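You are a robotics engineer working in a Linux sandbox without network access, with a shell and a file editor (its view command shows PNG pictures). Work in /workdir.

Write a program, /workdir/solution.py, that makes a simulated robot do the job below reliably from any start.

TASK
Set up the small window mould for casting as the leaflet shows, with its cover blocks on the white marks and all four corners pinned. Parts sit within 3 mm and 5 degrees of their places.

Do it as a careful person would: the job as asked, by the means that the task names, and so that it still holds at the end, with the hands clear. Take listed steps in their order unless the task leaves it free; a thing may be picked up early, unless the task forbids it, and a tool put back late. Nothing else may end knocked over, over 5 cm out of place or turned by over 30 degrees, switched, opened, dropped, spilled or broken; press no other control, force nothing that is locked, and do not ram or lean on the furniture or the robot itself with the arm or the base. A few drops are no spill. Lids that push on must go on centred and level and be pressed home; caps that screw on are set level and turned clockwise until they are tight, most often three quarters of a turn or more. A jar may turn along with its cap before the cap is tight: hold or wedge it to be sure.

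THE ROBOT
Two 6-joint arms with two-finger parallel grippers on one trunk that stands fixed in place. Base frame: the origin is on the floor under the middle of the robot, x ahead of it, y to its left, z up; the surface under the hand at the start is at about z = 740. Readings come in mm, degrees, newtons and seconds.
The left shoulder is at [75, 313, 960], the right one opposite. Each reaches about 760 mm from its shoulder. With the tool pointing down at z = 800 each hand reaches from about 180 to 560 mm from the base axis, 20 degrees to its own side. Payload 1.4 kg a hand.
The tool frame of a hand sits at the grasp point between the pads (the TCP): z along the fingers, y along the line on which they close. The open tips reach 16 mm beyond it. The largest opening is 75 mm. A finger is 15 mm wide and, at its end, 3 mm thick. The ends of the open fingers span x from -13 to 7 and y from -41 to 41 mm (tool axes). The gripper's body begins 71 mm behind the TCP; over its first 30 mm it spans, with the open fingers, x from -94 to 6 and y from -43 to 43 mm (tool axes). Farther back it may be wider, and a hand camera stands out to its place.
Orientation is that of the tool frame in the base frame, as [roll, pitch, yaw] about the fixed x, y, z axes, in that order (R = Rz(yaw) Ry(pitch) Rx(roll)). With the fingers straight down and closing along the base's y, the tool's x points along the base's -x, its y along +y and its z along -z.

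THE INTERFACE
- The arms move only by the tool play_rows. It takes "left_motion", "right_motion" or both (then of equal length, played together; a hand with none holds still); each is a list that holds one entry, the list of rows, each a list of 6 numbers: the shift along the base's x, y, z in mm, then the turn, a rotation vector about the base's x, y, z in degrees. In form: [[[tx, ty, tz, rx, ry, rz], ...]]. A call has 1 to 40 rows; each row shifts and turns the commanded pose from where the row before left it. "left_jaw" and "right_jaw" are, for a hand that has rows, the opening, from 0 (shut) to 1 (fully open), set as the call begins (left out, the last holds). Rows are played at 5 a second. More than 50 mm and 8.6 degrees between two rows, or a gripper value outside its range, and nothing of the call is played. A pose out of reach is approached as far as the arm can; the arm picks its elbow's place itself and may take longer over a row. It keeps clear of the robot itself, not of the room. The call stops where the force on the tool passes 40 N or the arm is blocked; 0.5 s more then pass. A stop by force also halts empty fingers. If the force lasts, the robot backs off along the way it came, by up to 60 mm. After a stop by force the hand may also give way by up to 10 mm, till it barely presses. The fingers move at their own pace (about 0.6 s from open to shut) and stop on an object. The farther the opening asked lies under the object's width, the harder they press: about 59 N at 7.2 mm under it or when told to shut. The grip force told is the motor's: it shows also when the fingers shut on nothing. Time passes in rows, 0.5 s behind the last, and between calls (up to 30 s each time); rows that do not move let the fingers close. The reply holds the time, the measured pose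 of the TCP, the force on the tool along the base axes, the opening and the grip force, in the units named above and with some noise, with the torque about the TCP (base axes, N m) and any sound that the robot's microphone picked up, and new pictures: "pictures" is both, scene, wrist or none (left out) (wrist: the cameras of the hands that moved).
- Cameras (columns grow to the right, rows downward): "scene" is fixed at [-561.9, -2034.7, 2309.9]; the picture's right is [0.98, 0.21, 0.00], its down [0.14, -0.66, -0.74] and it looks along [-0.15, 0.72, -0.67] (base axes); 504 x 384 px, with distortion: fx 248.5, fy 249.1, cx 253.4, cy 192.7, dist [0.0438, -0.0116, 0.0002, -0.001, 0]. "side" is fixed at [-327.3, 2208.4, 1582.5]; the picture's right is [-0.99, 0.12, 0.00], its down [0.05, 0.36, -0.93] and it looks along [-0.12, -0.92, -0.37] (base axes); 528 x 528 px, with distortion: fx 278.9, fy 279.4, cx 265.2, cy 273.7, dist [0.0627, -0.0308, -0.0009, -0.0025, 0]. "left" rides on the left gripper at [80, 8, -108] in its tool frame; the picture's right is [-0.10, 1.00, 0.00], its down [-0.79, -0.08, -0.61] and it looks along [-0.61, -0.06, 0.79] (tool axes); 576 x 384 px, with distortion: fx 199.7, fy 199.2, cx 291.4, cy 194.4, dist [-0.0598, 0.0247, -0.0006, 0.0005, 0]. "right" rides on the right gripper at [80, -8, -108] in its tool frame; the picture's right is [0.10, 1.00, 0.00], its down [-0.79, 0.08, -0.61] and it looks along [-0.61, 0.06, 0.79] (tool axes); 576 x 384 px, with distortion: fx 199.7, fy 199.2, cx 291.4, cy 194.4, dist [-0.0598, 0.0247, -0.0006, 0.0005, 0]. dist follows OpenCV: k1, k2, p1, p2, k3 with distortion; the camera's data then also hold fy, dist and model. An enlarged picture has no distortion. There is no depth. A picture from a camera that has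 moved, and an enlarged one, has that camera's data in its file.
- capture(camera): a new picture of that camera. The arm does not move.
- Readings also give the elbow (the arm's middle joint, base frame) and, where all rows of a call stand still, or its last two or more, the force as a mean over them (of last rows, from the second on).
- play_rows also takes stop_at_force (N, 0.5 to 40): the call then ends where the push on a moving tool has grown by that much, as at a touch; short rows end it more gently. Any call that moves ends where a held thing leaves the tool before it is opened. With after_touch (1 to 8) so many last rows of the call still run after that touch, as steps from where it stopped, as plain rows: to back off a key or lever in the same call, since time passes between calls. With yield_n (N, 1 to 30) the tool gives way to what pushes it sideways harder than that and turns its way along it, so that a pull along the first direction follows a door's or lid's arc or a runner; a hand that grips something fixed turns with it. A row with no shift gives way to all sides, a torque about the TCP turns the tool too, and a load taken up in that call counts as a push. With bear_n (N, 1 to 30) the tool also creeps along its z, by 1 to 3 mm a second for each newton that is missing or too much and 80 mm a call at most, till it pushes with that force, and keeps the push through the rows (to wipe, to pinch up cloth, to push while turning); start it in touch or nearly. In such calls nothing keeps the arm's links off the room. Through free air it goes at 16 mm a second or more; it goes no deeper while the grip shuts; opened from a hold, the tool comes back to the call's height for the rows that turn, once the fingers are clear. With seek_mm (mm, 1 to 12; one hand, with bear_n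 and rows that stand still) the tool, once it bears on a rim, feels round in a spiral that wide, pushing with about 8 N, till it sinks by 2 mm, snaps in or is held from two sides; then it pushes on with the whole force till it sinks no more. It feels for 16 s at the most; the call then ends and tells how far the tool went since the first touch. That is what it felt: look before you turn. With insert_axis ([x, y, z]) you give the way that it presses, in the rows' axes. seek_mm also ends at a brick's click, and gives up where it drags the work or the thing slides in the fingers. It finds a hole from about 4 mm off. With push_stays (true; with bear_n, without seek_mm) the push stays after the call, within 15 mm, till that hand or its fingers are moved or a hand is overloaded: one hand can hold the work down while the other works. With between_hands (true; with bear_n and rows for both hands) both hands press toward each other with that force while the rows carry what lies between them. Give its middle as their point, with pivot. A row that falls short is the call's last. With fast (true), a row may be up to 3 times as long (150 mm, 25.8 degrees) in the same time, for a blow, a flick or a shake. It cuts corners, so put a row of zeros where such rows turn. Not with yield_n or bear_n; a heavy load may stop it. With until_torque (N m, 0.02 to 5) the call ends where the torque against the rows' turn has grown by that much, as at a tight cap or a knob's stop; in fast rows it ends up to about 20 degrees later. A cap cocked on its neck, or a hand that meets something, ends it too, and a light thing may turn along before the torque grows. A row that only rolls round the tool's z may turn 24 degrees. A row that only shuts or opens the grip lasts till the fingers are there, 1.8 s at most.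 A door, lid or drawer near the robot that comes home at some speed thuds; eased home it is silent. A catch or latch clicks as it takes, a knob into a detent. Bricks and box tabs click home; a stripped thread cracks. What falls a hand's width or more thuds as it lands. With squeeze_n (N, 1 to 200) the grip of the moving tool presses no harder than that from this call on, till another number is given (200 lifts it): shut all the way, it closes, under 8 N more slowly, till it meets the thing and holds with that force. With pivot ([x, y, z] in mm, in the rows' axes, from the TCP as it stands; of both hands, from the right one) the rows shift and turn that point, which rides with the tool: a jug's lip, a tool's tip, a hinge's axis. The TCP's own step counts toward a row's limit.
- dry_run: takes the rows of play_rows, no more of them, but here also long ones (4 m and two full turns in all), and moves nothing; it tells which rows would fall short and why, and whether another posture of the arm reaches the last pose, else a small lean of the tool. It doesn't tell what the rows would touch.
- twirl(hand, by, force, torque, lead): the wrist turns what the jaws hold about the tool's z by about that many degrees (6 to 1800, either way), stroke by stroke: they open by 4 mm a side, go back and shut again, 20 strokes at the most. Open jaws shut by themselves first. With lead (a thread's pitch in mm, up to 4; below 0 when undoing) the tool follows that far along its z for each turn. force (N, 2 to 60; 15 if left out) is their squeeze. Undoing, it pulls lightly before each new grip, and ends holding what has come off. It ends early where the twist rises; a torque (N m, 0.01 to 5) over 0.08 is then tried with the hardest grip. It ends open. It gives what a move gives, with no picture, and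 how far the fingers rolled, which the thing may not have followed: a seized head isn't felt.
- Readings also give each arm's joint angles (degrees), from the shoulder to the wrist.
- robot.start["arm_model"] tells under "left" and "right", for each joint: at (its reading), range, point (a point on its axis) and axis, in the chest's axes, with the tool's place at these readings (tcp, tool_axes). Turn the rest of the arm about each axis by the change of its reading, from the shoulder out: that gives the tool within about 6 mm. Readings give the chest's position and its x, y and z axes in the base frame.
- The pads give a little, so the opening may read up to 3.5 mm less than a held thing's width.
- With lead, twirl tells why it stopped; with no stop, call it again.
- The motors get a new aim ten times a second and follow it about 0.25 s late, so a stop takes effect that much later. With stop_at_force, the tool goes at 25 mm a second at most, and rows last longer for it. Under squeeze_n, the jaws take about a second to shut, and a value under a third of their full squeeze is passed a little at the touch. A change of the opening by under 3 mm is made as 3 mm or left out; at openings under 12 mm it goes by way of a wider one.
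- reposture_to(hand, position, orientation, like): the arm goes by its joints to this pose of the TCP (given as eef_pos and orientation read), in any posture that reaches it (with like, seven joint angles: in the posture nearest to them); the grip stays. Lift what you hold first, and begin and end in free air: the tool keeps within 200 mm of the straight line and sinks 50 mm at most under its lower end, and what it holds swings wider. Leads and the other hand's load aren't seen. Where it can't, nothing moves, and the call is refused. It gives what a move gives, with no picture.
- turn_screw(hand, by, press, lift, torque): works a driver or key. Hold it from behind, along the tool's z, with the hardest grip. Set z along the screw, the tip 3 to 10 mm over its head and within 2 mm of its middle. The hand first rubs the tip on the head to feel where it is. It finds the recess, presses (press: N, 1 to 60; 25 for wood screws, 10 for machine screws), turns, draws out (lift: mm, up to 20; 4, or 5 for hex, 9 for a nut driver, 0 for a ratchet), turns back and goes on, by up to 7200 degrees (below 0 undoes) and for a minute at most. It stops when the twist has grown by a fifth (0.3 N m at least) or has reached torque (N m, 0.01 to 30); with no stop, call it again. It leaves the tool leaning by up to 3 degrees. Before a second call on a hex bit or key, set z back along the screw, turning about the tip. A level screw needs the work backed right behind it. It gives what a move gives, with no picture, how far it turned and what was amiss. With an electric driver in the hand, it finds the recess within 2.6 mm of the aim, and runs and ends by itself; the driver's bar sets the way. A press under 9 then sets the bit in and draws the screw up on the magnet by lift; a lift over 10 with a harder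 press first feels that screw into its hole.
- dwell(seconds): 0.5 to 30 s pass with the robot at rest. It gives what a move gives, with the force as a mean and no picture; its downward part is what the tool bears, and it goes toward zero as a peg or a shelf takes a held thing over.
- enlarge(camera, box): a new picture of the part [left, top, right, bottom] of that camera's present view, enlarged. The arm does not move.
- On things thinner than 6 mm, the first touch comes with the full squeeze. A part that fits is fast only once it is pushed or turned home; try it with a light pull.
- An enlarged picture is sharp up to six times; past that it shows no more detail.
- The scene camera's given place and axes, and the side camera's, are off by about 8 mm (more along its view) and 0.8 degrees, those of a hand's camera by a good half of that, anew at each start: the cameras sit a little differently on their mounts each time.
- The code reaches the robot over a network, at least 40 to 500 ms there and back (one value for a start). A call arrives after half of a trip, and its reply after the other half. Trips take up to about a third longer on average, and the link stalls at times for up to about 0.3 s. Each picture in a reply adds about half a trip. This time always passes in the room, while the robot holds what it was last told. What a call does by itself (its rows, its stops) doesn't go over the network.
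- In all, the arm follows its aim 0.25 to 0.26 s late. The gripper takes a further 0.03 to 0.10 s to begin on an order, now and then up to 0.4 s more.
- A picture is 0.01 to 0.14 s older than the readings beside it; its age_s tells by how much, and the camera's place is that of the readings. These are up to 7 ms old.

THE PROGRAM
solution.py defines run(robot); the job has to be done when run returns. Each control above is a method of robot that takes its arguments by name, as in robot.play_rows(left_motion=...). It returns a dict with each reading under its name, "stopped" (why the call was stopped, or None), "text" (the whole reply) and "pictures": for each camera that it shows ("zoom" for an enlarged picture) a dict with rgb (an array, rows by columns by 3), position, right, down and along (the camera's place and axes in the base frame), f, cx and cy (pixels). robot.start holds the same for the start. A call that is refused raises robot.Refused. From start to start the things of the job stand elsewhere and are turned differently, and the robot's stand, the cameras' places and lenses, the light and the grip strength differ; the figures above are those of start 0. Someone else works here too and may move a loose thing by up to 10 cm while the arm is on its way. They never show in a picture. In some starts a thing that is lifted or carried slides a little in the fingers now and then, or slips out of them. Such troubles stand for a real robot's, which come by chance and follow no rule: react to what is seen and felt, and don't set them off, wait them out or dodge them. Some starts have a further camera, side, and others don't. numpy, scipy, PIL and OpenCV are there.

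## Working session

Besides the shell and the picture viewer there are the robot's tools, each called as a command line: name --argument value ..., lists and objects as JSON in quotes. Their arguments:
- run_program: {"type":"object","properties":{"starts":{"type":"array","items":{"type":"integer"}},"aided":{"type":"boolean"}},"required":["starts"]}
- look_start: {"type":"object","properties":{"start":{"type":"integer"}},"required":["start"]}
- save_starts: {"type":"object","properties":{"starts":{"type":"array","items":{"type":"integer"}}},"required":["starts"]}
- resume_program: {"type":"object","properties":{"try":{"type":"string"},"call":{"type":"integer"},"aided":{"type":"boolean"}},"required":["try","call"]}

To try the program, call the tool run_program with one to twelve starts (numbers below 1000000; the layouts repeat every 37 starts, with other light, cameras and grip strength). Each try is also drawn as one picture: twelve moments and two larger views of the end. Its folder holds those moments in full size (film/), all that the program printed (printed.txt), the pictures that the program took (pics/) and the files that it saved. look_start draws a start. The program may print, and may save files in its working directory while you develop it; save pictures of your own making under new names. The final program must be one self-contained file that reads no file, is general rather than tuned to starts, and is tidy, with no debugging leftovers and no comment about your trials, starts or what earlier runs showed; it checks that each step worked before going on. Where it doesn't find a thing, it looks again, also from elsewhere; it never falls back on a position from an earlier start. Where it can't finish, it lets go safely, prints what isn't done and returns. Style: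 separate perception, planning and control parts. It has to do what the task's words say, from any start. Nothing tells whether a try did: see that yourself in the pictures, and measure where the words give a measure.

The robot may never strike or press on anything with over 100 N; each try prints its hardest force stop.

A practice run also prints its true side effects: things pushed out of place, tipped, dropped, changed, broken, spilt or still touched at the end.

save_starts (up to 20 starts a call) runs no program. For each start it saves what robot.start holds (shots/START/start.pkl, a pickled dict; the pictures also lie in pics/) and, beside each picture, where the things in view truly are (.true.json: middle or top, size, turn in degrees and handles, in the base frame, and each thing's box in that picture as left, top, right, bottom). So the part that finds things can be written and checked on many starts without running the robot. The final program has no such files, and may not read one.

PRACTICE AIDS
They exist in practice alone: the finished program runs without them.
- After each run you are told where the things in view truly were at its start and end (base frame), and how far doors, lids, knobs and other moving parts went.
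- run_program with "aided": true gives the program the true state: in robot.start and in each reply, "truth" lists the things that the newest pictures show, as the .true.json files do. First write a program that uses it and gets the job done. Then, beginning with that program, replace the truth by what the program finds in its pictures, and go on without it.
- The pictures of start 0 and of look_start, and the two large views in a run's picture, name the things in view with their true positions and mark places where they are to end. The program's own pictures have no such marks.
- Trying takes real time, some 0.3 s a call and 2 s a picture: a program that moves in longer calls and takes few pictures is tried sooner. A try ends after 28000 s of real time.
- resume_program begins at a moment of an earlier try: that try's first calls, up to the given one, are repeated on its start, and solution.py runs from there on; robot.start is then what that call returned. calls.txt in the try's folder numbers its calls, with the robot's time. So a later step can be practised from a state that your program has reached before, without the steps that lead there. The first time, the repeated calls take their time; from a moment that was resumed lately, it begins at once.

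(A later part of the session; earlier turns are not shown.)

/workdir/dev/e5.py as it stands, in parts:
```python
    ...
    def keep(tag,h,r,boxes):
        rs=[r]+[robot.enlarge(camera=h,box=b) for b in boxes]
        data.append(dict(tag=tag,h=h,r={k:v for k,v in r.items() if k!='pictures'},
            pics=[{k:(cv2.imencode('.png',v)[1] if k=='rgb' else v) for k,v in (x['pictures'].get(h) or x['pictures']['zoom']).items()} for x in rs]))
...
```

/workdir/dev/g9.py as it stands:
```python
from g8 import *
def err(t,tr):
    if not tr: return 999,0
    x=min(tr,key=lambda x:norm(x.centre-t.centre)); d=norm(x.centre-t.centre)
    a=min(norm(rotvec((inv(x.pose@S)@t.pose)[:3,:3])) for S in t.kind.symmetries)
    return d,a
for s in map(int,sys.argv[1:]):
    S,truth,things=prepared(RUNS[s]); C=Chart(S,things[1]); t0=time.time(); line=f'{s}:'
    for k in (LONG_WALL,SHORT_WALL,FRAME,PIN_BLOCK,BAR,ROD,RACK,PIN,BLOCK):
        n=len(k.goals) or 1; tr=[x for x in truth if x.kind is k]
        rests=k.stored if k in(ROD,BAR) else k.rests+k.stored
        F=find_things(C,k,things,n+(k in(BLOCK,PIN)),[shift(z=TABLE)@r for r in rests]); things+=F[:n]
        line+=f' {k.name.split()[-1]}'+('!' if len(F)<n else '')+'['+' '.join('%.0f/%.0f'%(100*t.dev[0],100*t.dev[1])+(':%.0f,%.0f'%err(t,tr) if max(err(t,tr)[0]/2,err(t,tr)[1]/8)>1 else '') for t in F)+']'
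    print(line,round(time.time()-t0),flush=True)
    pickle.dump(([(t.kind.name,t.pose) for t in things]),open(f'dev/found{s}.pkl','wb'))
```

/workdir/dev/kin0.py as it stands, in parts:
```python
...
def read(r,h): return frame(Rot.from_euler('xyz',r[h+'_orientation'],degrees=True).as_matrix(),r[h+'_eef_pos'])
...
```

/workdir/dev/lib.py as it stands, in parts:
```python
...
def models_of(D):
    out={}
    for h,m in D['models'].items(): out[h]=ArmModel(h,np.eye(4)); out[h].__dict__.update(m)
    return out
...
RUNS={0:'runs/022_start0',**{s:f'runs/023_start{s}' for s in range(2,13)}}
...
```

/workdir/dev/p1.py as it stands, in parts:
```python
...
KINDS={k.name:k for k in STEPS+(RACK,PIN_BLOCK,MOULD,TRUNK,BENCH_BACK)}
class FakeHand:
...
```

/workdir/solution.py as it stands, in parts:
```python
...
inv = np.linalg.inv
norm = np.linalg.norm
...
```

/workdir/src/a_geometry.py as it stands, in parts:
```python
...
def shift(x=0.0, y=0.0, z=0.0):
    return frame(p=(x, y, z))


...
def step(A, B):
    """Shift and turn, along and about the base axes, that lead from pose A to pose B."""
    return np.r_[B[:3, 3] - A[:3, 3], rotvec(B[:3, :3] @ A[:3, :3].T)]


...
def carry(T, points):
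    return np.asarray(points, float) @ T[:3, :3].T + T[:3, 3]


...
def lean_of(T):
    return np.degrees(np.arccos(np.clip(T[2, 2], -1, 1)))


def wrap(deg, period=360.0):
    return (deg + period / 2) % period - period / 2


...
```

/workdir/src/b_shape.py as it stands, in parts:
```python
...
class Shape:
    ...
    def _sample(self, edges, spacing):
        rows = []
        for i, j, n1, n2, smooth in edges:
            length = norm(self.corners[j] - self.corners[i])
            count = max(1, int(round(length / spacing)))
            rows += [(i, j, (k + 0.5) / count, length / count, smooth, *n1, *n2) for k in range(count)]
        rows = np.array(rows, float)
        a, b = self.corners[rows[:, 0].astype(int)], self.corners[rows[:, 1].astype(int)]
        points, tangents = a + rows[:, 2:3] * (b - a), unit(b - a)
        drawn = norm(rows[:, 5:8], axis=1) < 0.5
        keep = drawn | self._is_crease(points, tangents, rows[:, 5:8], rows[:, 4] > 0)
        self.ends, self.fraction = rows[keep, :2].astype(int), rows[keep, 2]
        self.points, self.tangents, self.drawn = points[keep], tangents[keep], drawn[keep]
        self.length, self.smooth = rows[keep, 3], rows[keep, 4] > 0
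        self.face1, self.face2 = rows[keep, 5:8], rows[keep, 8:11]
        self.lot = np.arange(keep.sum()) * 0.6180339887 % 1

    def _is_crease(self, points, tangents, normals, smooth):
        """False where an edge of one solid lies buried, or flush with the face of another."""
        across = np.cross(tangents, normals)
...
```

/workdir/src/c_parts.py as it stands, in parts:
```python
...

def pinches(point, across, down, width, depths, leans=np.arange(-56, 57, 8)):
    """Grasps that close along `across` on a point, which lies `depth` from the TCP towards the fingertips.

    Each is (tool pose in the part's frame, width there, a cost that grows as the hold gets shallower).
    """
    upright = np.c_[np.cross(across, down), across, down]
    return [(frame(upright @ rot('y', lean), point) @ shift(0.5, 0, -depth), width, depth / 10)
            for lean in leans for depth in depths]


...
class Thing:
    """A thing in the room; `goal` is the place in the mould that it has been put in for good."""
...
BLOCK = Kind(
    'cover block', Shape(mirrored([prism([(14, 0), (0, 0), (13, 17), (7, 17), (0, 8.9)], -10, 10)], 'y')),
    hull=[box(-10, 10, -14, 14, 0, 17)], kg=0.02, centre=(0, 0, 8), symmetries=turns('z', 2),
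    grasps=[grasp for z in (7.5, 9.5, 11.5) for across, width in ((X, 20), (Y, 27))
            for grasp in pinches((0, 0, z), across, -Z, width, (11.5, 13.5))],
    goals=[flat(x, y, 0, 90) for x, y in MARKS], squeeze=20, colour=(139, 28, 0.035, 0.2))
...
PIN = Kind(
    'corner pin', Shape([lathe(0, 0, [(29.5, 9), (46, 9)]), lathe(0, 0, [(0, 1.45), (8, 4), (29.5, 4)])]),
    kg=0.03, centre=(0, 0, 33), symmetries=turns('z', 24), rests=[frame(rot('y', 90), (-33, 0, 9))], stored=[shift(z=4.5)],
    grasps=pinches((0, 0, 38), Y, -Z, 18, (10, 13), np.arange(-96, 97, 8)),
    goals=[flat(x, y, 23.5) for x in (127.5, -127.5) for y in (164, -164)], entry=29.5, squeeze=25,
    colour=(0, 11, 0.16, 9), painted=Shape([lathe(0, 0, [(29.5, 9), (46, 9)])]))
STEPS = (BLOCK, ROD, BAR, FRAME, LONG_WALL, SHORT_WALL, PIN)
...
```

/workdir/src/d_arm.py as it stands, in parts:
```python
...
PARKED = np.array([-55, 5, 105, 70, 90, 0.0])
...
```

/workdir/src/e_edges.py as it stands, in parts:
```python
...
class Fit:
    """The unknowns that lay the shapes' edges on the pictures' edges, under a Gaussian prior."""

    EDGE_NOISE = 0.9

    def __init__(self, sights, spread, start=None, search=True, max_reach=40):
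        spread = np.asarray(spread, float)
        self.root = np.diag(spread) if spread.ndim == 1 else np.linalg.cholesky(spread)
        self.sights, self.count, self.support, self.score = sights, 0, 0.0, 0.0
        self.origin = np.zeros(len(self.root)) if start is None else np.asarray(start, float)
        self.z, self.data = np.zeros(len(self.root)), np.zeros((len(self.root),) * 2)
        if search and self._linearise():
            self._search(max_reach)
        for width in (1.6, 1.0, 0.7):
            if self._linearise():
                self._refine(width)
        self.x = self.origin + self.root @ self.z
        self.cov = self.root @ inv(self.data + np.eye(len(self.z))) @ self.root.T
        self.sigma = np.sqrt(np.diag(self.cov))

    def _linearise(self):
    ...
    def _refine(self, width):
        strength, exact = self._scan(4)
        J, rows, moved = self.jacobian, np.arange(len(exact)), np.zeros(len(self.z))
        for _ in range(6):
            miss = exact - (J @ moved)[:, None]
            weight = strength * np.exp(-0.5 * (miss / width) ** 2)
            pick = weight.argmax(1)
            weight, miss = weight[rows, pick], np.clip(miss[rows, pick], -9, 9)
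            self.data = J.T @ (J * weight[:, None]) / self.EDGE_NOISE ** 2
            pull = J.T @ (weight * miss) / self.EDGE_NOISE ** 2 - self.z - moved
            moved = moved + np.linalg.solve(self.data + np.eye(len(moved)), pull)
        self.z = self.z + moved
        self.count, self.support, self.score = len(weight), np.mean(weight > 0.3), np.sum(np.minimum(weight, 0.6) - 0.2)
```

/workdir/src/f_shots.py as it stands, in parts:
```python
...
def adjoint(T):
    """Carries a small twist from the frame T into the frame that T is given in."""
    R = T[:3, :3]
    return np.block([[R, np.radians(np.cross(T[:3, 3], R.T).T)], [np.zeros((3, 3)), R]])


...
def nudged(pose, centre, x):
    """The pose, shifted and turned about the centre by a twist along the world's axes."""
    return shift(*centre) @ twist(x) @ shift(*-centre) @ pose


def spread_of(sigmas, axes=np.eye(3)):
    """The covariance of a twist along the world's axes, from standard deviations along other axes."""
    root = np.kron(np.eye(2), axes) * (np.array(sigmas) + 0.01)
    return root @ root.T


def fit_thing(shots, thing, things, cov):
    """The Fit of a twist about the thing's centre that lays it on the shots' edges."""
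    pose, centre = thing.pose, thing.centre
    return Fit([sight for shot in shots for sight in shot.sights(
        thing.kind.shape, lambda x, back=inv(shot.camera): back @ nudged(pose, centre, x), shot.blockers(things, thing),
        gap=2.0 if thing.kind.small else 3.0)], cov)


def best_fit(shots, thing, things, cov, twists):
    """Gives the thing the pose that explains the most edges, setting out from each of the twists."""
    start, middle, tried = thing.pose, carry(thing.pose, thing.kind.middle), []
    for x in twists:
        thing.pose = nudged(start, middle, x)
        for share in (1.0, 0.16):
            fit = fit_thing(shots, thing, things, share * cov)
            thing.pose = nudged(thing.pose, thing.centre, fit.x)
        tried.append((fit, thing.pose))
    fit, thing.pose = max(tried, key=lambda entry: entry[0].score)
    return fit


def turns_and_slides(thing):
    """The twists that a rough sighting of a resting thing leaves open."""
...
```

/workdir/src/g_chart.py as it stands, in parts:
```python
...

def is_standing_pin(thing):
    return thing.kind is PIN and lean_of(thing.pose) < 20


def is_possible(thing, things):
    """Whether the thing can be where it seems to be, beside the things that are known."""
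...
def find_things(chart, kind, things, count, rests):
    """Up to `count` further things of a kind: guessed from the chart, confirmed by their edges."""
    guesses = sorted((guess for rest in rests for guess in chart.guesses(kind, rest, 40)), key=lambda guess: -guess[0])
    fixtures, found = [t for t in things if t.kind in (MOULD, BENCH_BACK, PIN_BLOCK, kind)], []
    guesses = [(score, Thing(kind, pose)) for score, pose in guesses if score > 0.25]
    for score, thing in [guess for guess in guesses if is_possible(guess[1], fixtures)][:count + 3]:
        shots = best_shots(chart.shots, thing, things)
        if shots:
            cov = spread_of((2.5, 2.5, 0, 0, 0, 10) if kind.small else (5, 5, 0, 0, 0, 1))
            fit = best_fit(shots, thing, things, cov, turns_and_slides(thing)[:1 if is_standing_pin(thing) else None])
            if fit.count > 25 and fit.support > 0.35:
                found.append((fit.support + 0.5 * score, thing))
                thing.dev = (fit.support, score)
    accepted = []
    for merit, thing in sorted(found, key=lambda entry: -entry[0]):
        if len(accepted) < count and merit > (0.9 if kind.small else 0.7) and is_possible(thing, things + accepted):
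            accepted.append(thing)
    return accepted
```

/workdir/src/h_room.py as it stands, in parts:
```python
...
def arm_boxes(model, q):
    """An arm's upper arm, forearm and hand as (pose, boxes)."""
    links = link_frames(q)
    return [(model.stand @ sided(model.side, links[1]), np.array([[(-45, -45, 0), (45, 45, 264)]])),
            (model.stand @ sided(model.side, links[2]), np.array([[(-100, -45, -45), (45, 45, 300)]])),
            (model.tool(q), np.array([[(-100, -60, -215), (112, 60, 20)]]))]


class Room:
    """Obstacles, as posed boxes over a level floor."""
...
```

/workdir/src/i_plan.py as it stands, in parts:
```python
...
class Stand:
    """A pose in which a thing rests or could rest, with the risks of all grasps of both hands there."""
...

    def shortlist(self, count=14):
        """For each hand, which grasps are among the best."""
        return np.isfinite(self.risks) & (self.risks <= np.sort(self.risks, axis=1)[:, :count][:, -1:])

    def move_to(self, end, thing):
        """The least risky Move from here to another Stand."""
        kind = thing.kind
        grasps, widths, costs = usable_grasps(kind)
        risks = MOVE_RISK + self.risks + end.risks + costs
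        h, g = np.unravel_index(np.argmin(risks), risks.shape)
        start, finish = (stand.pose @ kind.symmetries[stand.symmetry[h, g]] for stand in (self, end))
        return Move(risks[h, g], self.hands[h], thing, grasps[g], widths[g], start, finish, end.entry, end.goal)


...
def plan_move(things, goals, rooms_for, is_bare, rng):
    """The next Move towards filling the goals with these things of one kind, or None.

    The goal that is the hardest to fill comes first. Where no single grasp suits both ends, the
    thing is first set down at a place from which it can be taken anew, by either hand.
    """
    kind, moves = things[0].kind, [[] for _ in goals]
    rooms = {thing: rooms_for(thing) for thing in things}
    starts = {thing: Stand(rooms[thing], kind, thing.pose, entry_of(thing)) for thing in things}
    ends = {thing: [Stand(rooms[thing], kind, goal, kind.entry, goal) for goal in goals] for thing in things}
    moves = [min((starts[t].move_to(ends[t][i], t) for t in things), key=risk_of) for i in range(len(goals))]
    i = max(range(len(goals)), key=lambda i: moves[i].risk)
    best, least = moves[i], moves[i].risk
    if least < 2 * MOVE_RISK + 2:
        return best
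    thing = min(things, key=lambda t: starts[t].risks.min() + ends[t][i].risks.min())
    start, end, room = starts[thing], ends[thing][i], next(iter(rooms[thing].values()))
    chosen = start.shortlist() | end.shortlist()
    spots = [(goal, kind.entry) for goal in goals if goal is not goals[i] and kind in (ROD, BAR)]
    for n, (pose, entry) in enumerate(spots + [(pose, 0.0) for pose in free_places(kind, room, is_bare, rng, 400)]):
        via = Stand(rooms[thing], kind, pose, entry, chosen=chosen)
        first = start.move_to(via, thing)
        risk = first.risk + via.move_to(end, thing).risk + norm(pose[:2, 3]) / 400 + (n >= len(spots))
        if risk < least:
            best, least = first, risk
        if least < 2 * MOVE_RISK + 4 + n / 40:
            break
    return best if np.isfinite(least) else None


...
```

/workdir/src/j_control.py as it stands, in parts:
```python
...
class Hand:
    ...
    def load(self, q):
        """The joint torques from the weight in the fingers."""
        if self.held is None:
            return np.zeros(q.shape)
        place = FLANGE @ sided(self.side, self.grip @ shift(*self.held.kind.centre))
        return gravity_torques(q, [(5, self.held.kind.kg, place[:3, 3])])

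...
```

View /workdir/pics/mont.png

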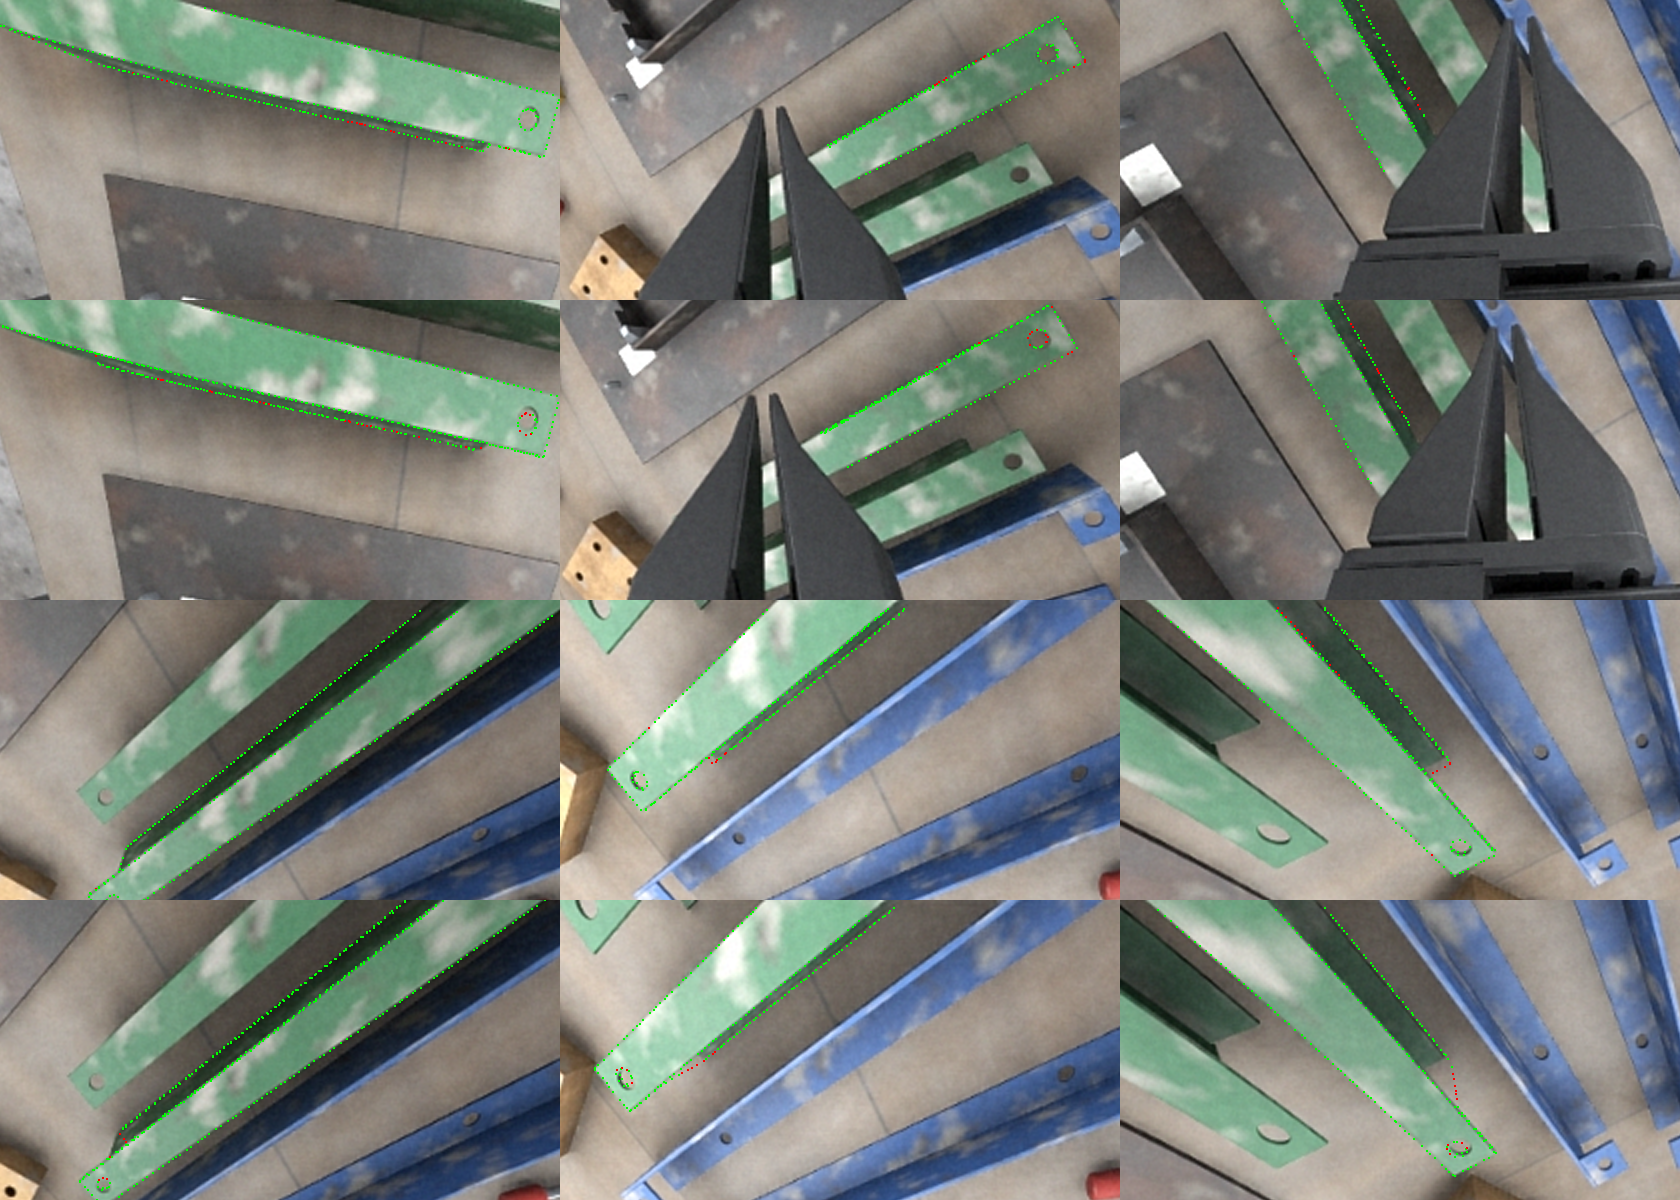

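```bash
cd /workdir; export OMP_NUM_THREADS=1; cat > dev/ed.py <<'E'
def sub(f,a,b):
    f='src/'+f if not f.startswith('dev/') else f
    s=open(f).read(); assert s.count(a)==1,(f,a,s.count(a)); open(f,'w').write(s.replace(a,b))
def cut(f,a,b,new):
    f='src/'+f if not f.startswith('dev/') else f
    s=open(f).read(); i=s.index(a); j=s.index(b,i) if b else len(s); open(f,'w').write(s[:i]+new+s[j:])
E
python - <<'E'
import sys; sys.path.insert(0,'dev')
from ed import *
sub('b_shape.py',"        self.lot = np.arange(keep.sum()) * 0.6180339887 % 1\n","""        self.lot = np.arange(keep.sum()) * 0.6180339887 % 1
        size = np.ptp(self.corners, axis=0)
        self.lengthwise = (np.abs(self.tangents[:, 0]) > 0.99) & (size[0] > 4 * size[1:].max())
""")
sub('e_edges.py','''    """The unknowns that lay the shapes' edges on the pictures' edges, under a Gaussian prior."""''','''    """The unknowns that lay the shapes' edges on the pictures' edges, under a Gaussian prior.

    support is the share of the edge points that were found. score tells rival poses apart; in it
    the edges along a slender thing count little, since they fit wherever it lies along them.
    """''')
sub('e_edges.py',"        self.count, self.support, self.score = len(weight), np.mean(weight > 0.3), np.sum(np.minimum(weight, 0.6) - 0.2)",
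"""        lengthwise = np.concatenate([sight.shape.lengthwise[sight.index] for sight in self.seen])
        self.count, self.support = len(weight), np.mean(weight > 0.3)
        self.score = np.where(lengthwise, 0.1 * np.minimum(weight - 0.3, 0), np.minimum(weight, 0.7) - 0.25).sum()""")
sub('e_edges.py',"""        self.cov = self.root @ inv(self.data + np.eye(len(self.z))) @ self.root.T
        self.sigma = np.sqrt(np.diag(self.cov))
""","""        self.information = inv(self.root).T @ self.data @ inv(self.root)
        self.cov = self.root @ inv(self.data + np.eye(len(self.z))) @ self.root.T
""")
cut('f_shots.py','def best_fit(',None,'''def best_fit(shots, thing, things, cov, starts):
    """Gives the thing the pose that explains the edges best. Returns the Fit and the start that led there."""
    tried = []
    for thing.pose in starts:
        start = thing.pose
        for share in (1.0, 0.16):
            fit = fit_thing(shots, thing, things, share * cov)
            thing.pose = nudged(thing.pose, thing.centre, fit.x)
        tried.append((fit, start, thing.pose))
    fit, start, thing.pose = max(tried, key=lambda entry: entry[0].score)
    return fit, start


def rival_poses(thing, slides=(0,), turned=True):
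    """Poses that a rough sighting leaves open: slid along the thing's length, or turned where it rests."""
    kind, yaws = thing.kind, (0,)
    if turned and kind.small and not is_standing_pin(thing):
        yaws = range(0, 180 if kind is BLOCK else 360, 30)
    elif turned and len(kind.symmetries) == 1:
        yaws = (0, 180)
    return [nudged(thing.pose @ shift(slide), carry(thing.pose, kind.middle), (0, 0, 0, 0, 0, yaw))
            for slide in (slides if kind.shape.lengthwise.any() else (0,)) for yaw in yaws]


def measure(shot, thing, things, cov, starts=None):
    """Corrects the thing's pose, whose covariance is cov, and the camera's by the edges of one shot.

    What the picture shows of their relative pose is shared out by how uncertain each is.
    Returns the Fit and the thing's new covariance.
    """
    A = adjoint(shift(*-thing.centre) @ shot.camera)
    both = cov + A @ shot.cov @ A.T
    fit, start = best_fit([shot], thing, things, both, starts or [thing.pose])
    seen, centre, gain = thing.pose, carry(start, thing.kind.centre), cov @ inv(both)
    thing.pose = nudged(start, centre, gain @ np.r_[thing.centre - centre, step(start, seen)[3:]])
    shot.camera = thing.pose @ inv(seen) @ shot.camera
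    return fit, cov - gain @ cov + gain @ inv(inv(both) + fit.information) @ gain.T

''')
sub('f_shots.py','def spread_of(','''def is_standing_pin(thing):
    return thing.kind is PIN and lean_of(thing.pose) < 20


def spread_of(''')
sub('g_chart.py','''def is_standing_pin(thing):
    return thing.kind is PIN and lean_of(thing.pose) < 20


''','')
sub('g_chart.py',"fit = best_fit(shots, thing, things, cov, turns_and_slides(thing)[:1 if is_standing_pin(thing) else None])","fit, _ = best_fit(shots, thing, things, cov, rival_poses(thing))")
E
cat /tmp/g9a.txt /tmp/g9b.txt | grep -E '^(6|12)'; (python dev/g9.py 2 4 5 8 11 > /tmp/g9a.txt 2>&1 &) ; python dev/p1.py 0 3 7 9 10 12
```

```text
6: wall[82/65 78/69] wall[94/69 96/65] frame[85/65] block[89/54:999,0] bar[62/86 61/88 58/88 56/88:2,0] rod[74/74:19,1 71/74:3,0] rest[62/57:999,0] pin[82/81 75/89 73/82 70/86:0,8] block[80/88:3,0 73/95:3,6 75/82 70/89:2,0] 91
12: wall[87/59 75/66] wall[93/61 74/61] frame[85/61] block[86/73] bar[71/89 71/87:10,0 65/87 64/77] rod[92/74 87/77] rest[64/55] pin[69/98 71/89 72/87 66/89] block[89/88 81/86 76/88 72/91:2,0] 94
{'cover block': (180, 180), 'ribbed rod': (34, 45), 'grille bar': (23, 30), 'core frame': (32, 45), 'long wall': (52, 90), 'short wall': (58, 90), 'corner pin': (50, 50)}
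0 base [330. 150.]
   cover: r4.3(0,0)>-22,-80 FAIL[139,-537:0.0 137,-283:0.0 172,-342:0.0 -22,-80:0.0 goals 0.0 0.0 inf inf] 5s
   ribbe: l4.7(30,15) r4.8(8,8)
   grill: l3.9(0,0) l3.9(0,0) r3.9(0,15) r3.9(0,15)
   core: l4.6(24,24)
   long: l3.5(0,0) l3.3(0,0)
   short: l3.8(16,16) l3.2(0,0)
   corne: l4.7(2,2)>197,-41 FAIL[186,-72:0.2 243,127:0.3 313,171:0.9 328,379:inf goals 0.2 0.2 0.2 0.2] 11s
3 base [430.   0.]
   cover: r4.4(0,0)>-41,40 r4.9(24,24) r4.9(24,24) r4.5(8,8) r4.8(24,24)>3,-30 l4.5(8,8)
   ribbe: r4.8(28,24) r4.4(0,15)
   grill: r3.9(15,15) r3.9(0,15) r3.9(0,0) r3.9(0,0)
   core: FAIL[261,44:inf goals 0.0]
   long: l3.8(32,32) l3.3(0,0)
   short: l4.2(40,40) l3.2(0,0)
   corne: l6.9(34,34)>-114,304 l9.0(42,48) FAIL[236,207:inf 293,260:inf 153,281:inf goals 0.3 0.2 0.2] 11s
7 base [330. 100.]
   cover: r4.3(0,0)>-22,-80 FAIL[167,-500:0.0 -22,-80:0.0 200,-349:0.0 186,-423:0.0 goals 0.0 0.1 inf inf] 5s
   ribbe: l5.2(31,8) r4.4(15,0)
   grill: l3.9(0,0) r3.9(0,15) r3.9(0,15) r3.9(0,0)
   core: r7.1(32,32)
   long: l4.1(8,8)>-121,461 l3.5(0,0) l3.3(0,0)
   short: l5.0(24,24) l3.2(0,0)
   corne: FAIL[325,153:1.8 317,330:1.3 225,440:0.5 40,497:0.2 goals 0.2 0.2 0.2 0.2] 7s
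9 base [380.   0.]
   cover: r4.3(0,0)>-22,-80 r6.0(8,8) r4.8(24,24)>3,-30 l4.9(8,8) r4.9(24,24)>99,29 r4.7(16,16) r5.1(32,32)>32,31 l4.3(0,0) 6s
   ribbe: r4.4(17,8) r4.4(0,15)
   grill: r3.9(17,8) r3.9(0,0) r3.9(0,0) r3.9(0,0)
   core: l5.1(40,40)
   long: l3.2(0,0)>-184,492 l3.7(8,8) l3.4(16,16)
   short: l3.6(32,32) l3.2(0,0)
   corne: l5.4(18,18)>-65,254 FAIL[-82,283:0.2 272,349:1.9 229,368:inf 293,237:inf goals 0.2 0.2 0.2 0.2] 11s
10 base [380. 100.]
   cover: r4.7(8,8)>-41,40 FAIL[227,-305:0.2 269,-477:0.4 164,-312:0.1 -41,40:0.1 goals 0.0 0.1 inf 0.2] 5s
   ribbe: r5.2(32,32) r4.4(15,0)
   grill: r3.9(8,17) r3.9(15,15) r3.9(0,15) r3.9(0,0)
   core: r5.0(40,40)
   long: l3.2(0,0)>-157,474 l3.7(16,16) l3.3(8,8)
   short: l3.2(0,0)>-72,521 l3.7(8,8) l3.2(0,0)
   corne: l4.9(10,10)>13,336 l5.7(10,10)>44,-199 l5.8(10,10)>-42,266 FAIL[215,342:1.7 310,209:1.4 77,522:0.9 -68,286:0.2 goals 0.2 0.2 0.2 0.2] 21s
12 base [330. -50.]
   cover: r4.3(0,0)>3,-72 FAIL[3,-72:0.0 235,-221:0.1 213,-336:0.1 148,-409:0.0 goals 0.0 0.0 1.2 inf] 7s
   ribbe: r4.4(15,0) r4.4(0,0)
   grill: r3.9(0,0) r3.9(0,0) r3.9(8,8) r3.9(8,8)
   core: r7.0(32,32)
   long: l3.3(0,0)>239,506 l3.7(16,16) l3.3(8,8)
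   short: r3.3(8,8) l3.2(0,0)
   corne: FAIL[-150,500:2.6 245,115:0.9 -20,520:0.2 305,346:1.7 goals 0.2 0.2 0.2 0.2] 7s
```

```bash
cd /workdir; export OMP_NUM_THREADS=1; cat /tmp/g9a.txt; python - <<'E'
import sys; sys.path.insert(0,'dev')
from lib import *
L=pickle.load(open('dev/layouts.pkl','rb'))
print(type(L[0]), (L[0][0] if isinstance(L[0],list) else list(L[0].items())[0]))
for s,T in L.items():
    T=list(T.values()) if isinstance(T,dict) else T
    b=[t for t in T if t['name']=='mould pallet']; line=f'{s}: '+('%.0f,%.0f'%tuple(b[0]['centre'][:2]) if b else '?')
    for n in ('core frame','cover block','corner pin'):
        ts=[t for t in T if t['name']==n]; line+=f' | {n.split()[1]}{len(ts)}'
        for t in ts:
            d=[np.array(t['centre'][:2])-(60,y) for y in (300,-300)]
            if n=='core frame': line+=' (%.0f,%.0f)'%tuple(t['centre'][:2])+''.join(' %.0f/%.0f'%(norm(v),wrap(t['yaw']+90-np.degrees(np.arctan2(v[1],v[0])),180)) for v in d)
            elif min(map(norm,d))>640: line+=' %.0f'%min(map(norm,d))
    print(line)
E
```

```text
2: wall[86/61 73/72] wall[91/61 76/57] frame[78/62:3,0] block[89/66:999,0] bar[68/88 65/90 61/89 59/88] rod![90/71] rest[67/57:999,0] pin[73/86 66/78:425,160 59/89:207,25 60/83:467,120] block[93/87 85/89 81/88 72/91] 72
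4: wall[74/65:3,0 71/61] wall[90/67 72/62:2,0] frame[82/58] block[79/63:2,1] bar[62/87 63/83 58/87 58/86] rod[98/75 86/72:19,0] rest[73/57] pin[83/94:4,4 82/90:2,0 78/92:3,1 74/88] block[89/93 88/89 87/90 84/89] 71Traceback (most recent call last):
  File "<stdin>", line 4, in <module>
AttributeError: 'tuple' object has no attribute 'items'
```

```bash
cd /workdir; export OMP_NUM_THREADS=1; python - <<'E'
import sys; sys.path.insert(0,'dev')
from lib import *
L=pickle.load(open('dev/layouts.pkl','rb'))
print([type(x) for x in L[0]], [len(x) for x in L[0]]); print(str(L[0])[:500])
E
cat dev/layouts.py | head -30
```

```text
[<class 'tuple'>, <class 'list'>] [2, 23]
((330, 150), [{'name': 'cover block', 'centre': [469.0, -389.0, 748.0], 'size': [20.0, 28.0, 17.0], 'yaw': -109.0, 'tilt': 0, 'foot_top_z': [740.0, 757.0]}, {'name': 'cover block', 'centre': [468.0, -134.0, 748.0], 'size': [20.0, 28.0, 17.0], 'yaw': 119.0, 'tilt': 0, 'foot_top_z': [740.0, 757.0]}, {'name': 'cover block', 'centre': [503.0, -193.0, 748.0], 'size': [20.0, 28.0, 17.0], 'yaw': 153.0, 'tilt': 0, 'foot_top_z': [740.0, 757.0]}, {'name': 'cover block', 'centre': [374.0, -412.0, 748.0], '
import pickle,json,glob,numpy as np,cv2
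W=380;H=300
def px(x,y): return (int(W/2-y*0.25),int(H-20-x*0.25))
tiles=[]
for s in range(37):
    seen={}
    for f in glob.glob(f'shots/{s}/pics/*.true.json'):
        for t in json.load(open(f))['things']:
            seen[(t['name'],tuple(t['centre']))]=t
    im=np.full((H,W,3),255,np.uint8)
    for sy in (300,-300):
        for r in (490,620,720): cv2.circle(im,px(60,sy),int(r*.25),(210,210,210),1)
    out=[]
    for t in seen.values():
        c=t['centre'];a=np.radians(t['yaw']);sx,sy,sz=t['size']
        col={'long':(255,0,0),'short mould':(0,150,0),'core':(0,200,255),'corner':(0,0,255),'cover':(90,90,90),'ribbed':(0,60,140),'short grille':(150,150,150)}
        col=[v for k,v in col.items() if t['name'].startswith(k)][0]
        u=np.array([np.cos(a),np.sin(a)]);v=np.array([-u[1],u[0]])
        P=[px(*(np.array(c[:2])+i*u*sx/2+j*v*sy/2)) for i,j in((1,1),(1,-1),(-1,-1),(-1,1))]
        cv2.fillPoly(im,[np.array(P)],col)
        sh=np.array([60,-300 if c[1]<0 else 300]); r=np.hypot(*(np.array(c[:2])-sh))
        if t['name'] in('cover block','corner pin','core frame') : out.append(f"{t['name'][:6]} {r:.0f}"+(f" t{t['tilt']}" if t['name']=='corner pin' or t['tilt'] else ''))
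        if 'wall' in t['name']: out.append(f"{t['name'][:1]}{t['yaw']:.0f}"+(f" t{t['tilt']}" if t['tilt'] else ''))
    print(s,len(seen),sorted(out))
    cv2.putText(im,str(s),(5,20),0,.6,(0,0,0));cv2.rectangle(im,(0,0),(W-1,H-1),(0,0,0))
    tiles.append(im)
tiles+=[tiles[0]*0]*3
cv2.imwrite('pics/lay.png',np.vstack([np.hstack(tiles[k*5:k*5+5]) for k in range(8)]))
```

```bash
cd /workdir; export OMP_NUM_THREADS=1; python - <<'E'
import sys; sys.path.insert(0,'dev')
from lib import *
L=pickle.load(open('dev/layouts.pkl','rb'))
for s,(b,T) in L.items():
    line=f'{s}: {b[0]},{b[1]}'
    for n in ('core frame','cover block','corner pin'):
        ts=[t for t in T if t['name']==n]; line+=f' | {n.split()[1][0]}{len(ts)}'
        for t in ts:
            d=[np.array(t['centre'][:2])-(60,y) for y in (300,-300)]
            if n=='core frame': line+=' (%.0f,%.0f)'%tuple(t['centre'][:2])+''.join(' %.0f/%.0f'%(norm(v),wrap(t['yaw']+90-np.degrees(np.arctan2(v[1],v[0])),180)) for v in d)
            elif min(map(norm,d))>640: line+=' %.0f'%min(map(norm,d))
    print(line)
E
```

```text
0: 330,150 | f1 (613,76) 597/21 669/-35 | b4 | p4
1: 430,0 | f1 (695,-17) 710/17 695/-34 | b4 | p4 717 678
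2: 280.0,100.0 | f1 (591,191) 542/6 723/-49 | b4 | p1
3: 430,0 | f1 (692,44) 682/29 720/-22 | b4 | p2 667
4: 430.0,100.0 | f1 (704,59) 688/23 737/-27 | b4 | p1 665
5: 380,100 | f1 (638,94) 614/26 700/-28 | b4 733 | p2
6: 330.0,0.0 | f1 (571,-35) 611/34 576/-26 | b4 | p1
7: 330.0,100.0 | f1 (594,-9) 617/37 608/-22 | b4 | p1
8: 380,0 | f1 (641,-25) 666/18 643/-36 | b4 | p4 669
9: 380.0,0.0 | f1 (654,12) 660/23 671/-31 | b4 | p1
10: 380,100 | f1 (637,8) 647/37 654/-18 | b4 | p4 641
11: 380.0,100.0 | f1 (635,100) 609/19 700/-35 | b4 694 | p1
12: 330,-50 | f1 (613,-92) 678/35 591/-21 | b4 | p4
13: 380.0,50.0 | f1 (618,5) 631/28 636/-29 | b4 | p1
14: 330.0,0.0 | f1 (605,-29) 637/33 609/-24 | b4 | p1
15: 430,100 | f1 (703,76) 681/19 745/-30 | b4 707 663 | p2 718
16: 480,100 | f1 (745,32) 736/17 761/-30 | b4 721 | p2 749 677
17: 380.0,100.0 | f1 (635,100) 609/19 700/-35 | b4 | p1
18: 330.0,50.0 | f1 (584,22) 593/32 615/-28 | b4 | p1
19: 430.0,100.0 | f1 (685,100) 656/18 742/-33 | b4 | p1
20: 330,150 | f1 (603,163) 560/19 714/-35 | b4 667 | p3
21: 330.0,150.0 | f1 (601,133) 566/19 693/-37 | b4 | p1
22: 280.0,-50.0 | f1 (590,-159) 701/34 548/-22 | b4 | p1
23: 330.0,150.0 | f1 (585,150) 546/16 691/-41 | b4 | p1
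24: 380.0,100.0 | f1 (623,93) 600/18 687/-37 | b4 678 | p1
25: 380.0,100.0 | f1 (641,84) 620/13 696/-40 | b4 | p1 673
26: 280.0,0.0 | f1 (576,13) 590/31 604/-29 | b4 | p1
27: 380.0,50.0 | f1 (632,48) 625/28 670/-27 | b4 | p1
28: 430.0,0.0 | f1 (653,-16) 672/26 657/-28 | b4 | p1
29: 430.0,0.0 | f1 (708,-17) 721/26 707/-24 | b4 | p1 668
30: 330,100 | f1 (586,95) 565/27 658/-31 | b4 | p3
31: 330.0,100.0 | f1 (583,118) 554/18 670/-40 | b4 | p1Traceback (most recent call last):
  File "<stdin>", line 5, in <module>
TypeError: 'NoneType' object is not subscriptable
```

```bash
cd /workdir; export OMP_NUM_THREADS=1; cat /tmp/g9a.txt | tail -3; python - <<'E'
import sys; sys.path.insert(0,'dev')
from ed import *
sub('c_parts.py','''    grasps=[grasp for z in (7.5, 9.5, 11.5) for across, width in ((X, 20), (Y, 27))
            for grasp in pinches((0, 0, z), across, -Z, width, (11.5, 13.5))],''','''    grasps=[grasp for z in (8, 11) for y, across, width in ((0, X, 20), (8, X, 20), (-8, X, 20), (0, Y, 27))
            for grasp in pinches((0, y, z), across, -Z, width, (11.5, 13.5), abs(y) / 10)],''')
sub('c_parts.py','def pinches(point, across, down, width, depths, leans=np.arange(-56, 57, 8)):','def pinches(point, across, down, width, depths, cost=0.0, leans=np.arange(-54, 55, 6)):')
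sub('c_parts.py','width, depth / 10)','width, cost + depth / 10)')
sub('c_parts.py','(10, 13), np.arange(-96, 97, 8))','(10, 13), leans=np.arange(-96, 97, 4))')
cut('i_plan.py','    def shortlist(','    def move_to(','')
sub('i_plan.py','chosen = start.shortlist() | end.shortlist()','chosen = np.isfinite(start.risks) | np.isfinite(end.risks)')
E
cat > dev/p2.py <<'E'
from p1 import *
s=7; D=pickle.load(open(RUNS[s]+'/data.pkl','rb')); hands=[FakeHand(m) for m in models_of(D).values()]
things=[Thing(KINDS[n],P) for n,P in pickle.load(open(f'dev/found{s}.pkl','rb'))]
for k in STEPS[:-1]:
    for t,g in zip([t for t in things if t.kind is k],k.goals): t.pose=g
def rooms_for(thing): return {h:Room([(t.pose,t.kind.boxes) for t in things if t is not thing]+arm_boxes(hands[h is hands[0]].model,PARKED)) for h in hands}
leans=np.arange(-96,97,4)
def show(name,S):
    for h in (0,1):
        r=S.risks[h].reshape(-1,2).min(1)
        if np.isfinite(r).any(): print(name,'lr'[h],' '.join(f'{a}:{x:.1f}' for a,x in zip(leans,r) if np.isfinite(x) and abs(a)>=36))
pins=[t for t in things if t.kind is PIN]
for t in pins: t0=time.time(); show('pin %.0f,%.0f'%tuple(t.centre[:2]),Stand(rooms_for(t),PIN,t.pose,6))
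for g in PIN.goals: show('goal %.0f,%.0f'%tuple(g[:2,3]),Stand(rooms_for(t),PIN,g,PIN.entry))
print(time.time()-t0)
E
python dev/p2.py
```

```text
2: wall[86/61 73/72] wall[91/61 76/57] frame[78/62:3,0] block[89/66:999,0] bar[68/88 65/90 61/89 59/88] rod![90/71] rest[67/57:999,0] pin[73/86 66/78:425,160 59/89:207,25 60/83:467,120] block[93/87 85/89 81/88 72/91] 72
4: wall[74/65:3,0 71/61] wall[90/67 72/62:2,0] frame[82/58] block[79/63:2,1] bar[62/87 63/83 58/87 58/86] rod[98/75 86/72:19,0] rest[73/57] pin[83/94:4,4 82/90:2,0 78/92:3,1 74/88] block[89/93 88/89 87/90 84/89] 71
5: wall[85/67 76/67] wall[64/68 65/63] frame[80/61] block[89/70:999,0] bar[69/88 64/87 60/87 59/86:2,0] rod[92/74 82/77] rest[75/57:999,0] pin[78/85 65/85 62/74:4,0 54/87:66,0] block[78/86 78/85 60/87 63/78:5,0] 71
pin 325,153 l 40:2.3 44:2.0 48:1.8
pin 317,330 l 52:1.5 56:1.3 60:1.1
pin 225,440 l 40:2.3 44:2.0 48:1.8 52:1.5 56:1.3 60:1.1 64:0.9 68:0.7 72:0.5
pin 40,497 l 40:2.3 44:2.0 48:1.8 52:1.5 56:1.3 60:1.1 64:0.9 68:0.7 72:0.5 76:0.4 80:0.3 84:0.2 88:0.2 92:0.2 96:0.2
goal 128,164 l -48:2.7 -44:2.4 -40:2.1 -36:1.8 36:1.8 40:2.1 44:2.4 48:2.7
goal 128,-164 l -48:2.7 -44:2.4 -40:2.1 -36:1.8 36:1.8 40:2.3
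goal 128,-164 r -48:2.7 -44:2.4 -40:2.1 -36:1.8 36:1.8 40:2.1 44:2.4 48:2.7
goal -128,164 l -36:2.3 36:1.8 40:2.1 44:2.4 48:2.7
goal -128,164 r -48:2.7 -44:2.4 -40:2.1 -36:1.8 36:2.4
goal -128,-164 l -48:2.7 -44:2.4 -40:2.1 -36:1.8 36:1.8
goal -128,-164 r -48:2.7 -44:2.4 -40:2.1 -36:1.8 36:1.8 40:2.1 44:2.4 48:2.7
0.5579991340637207
```

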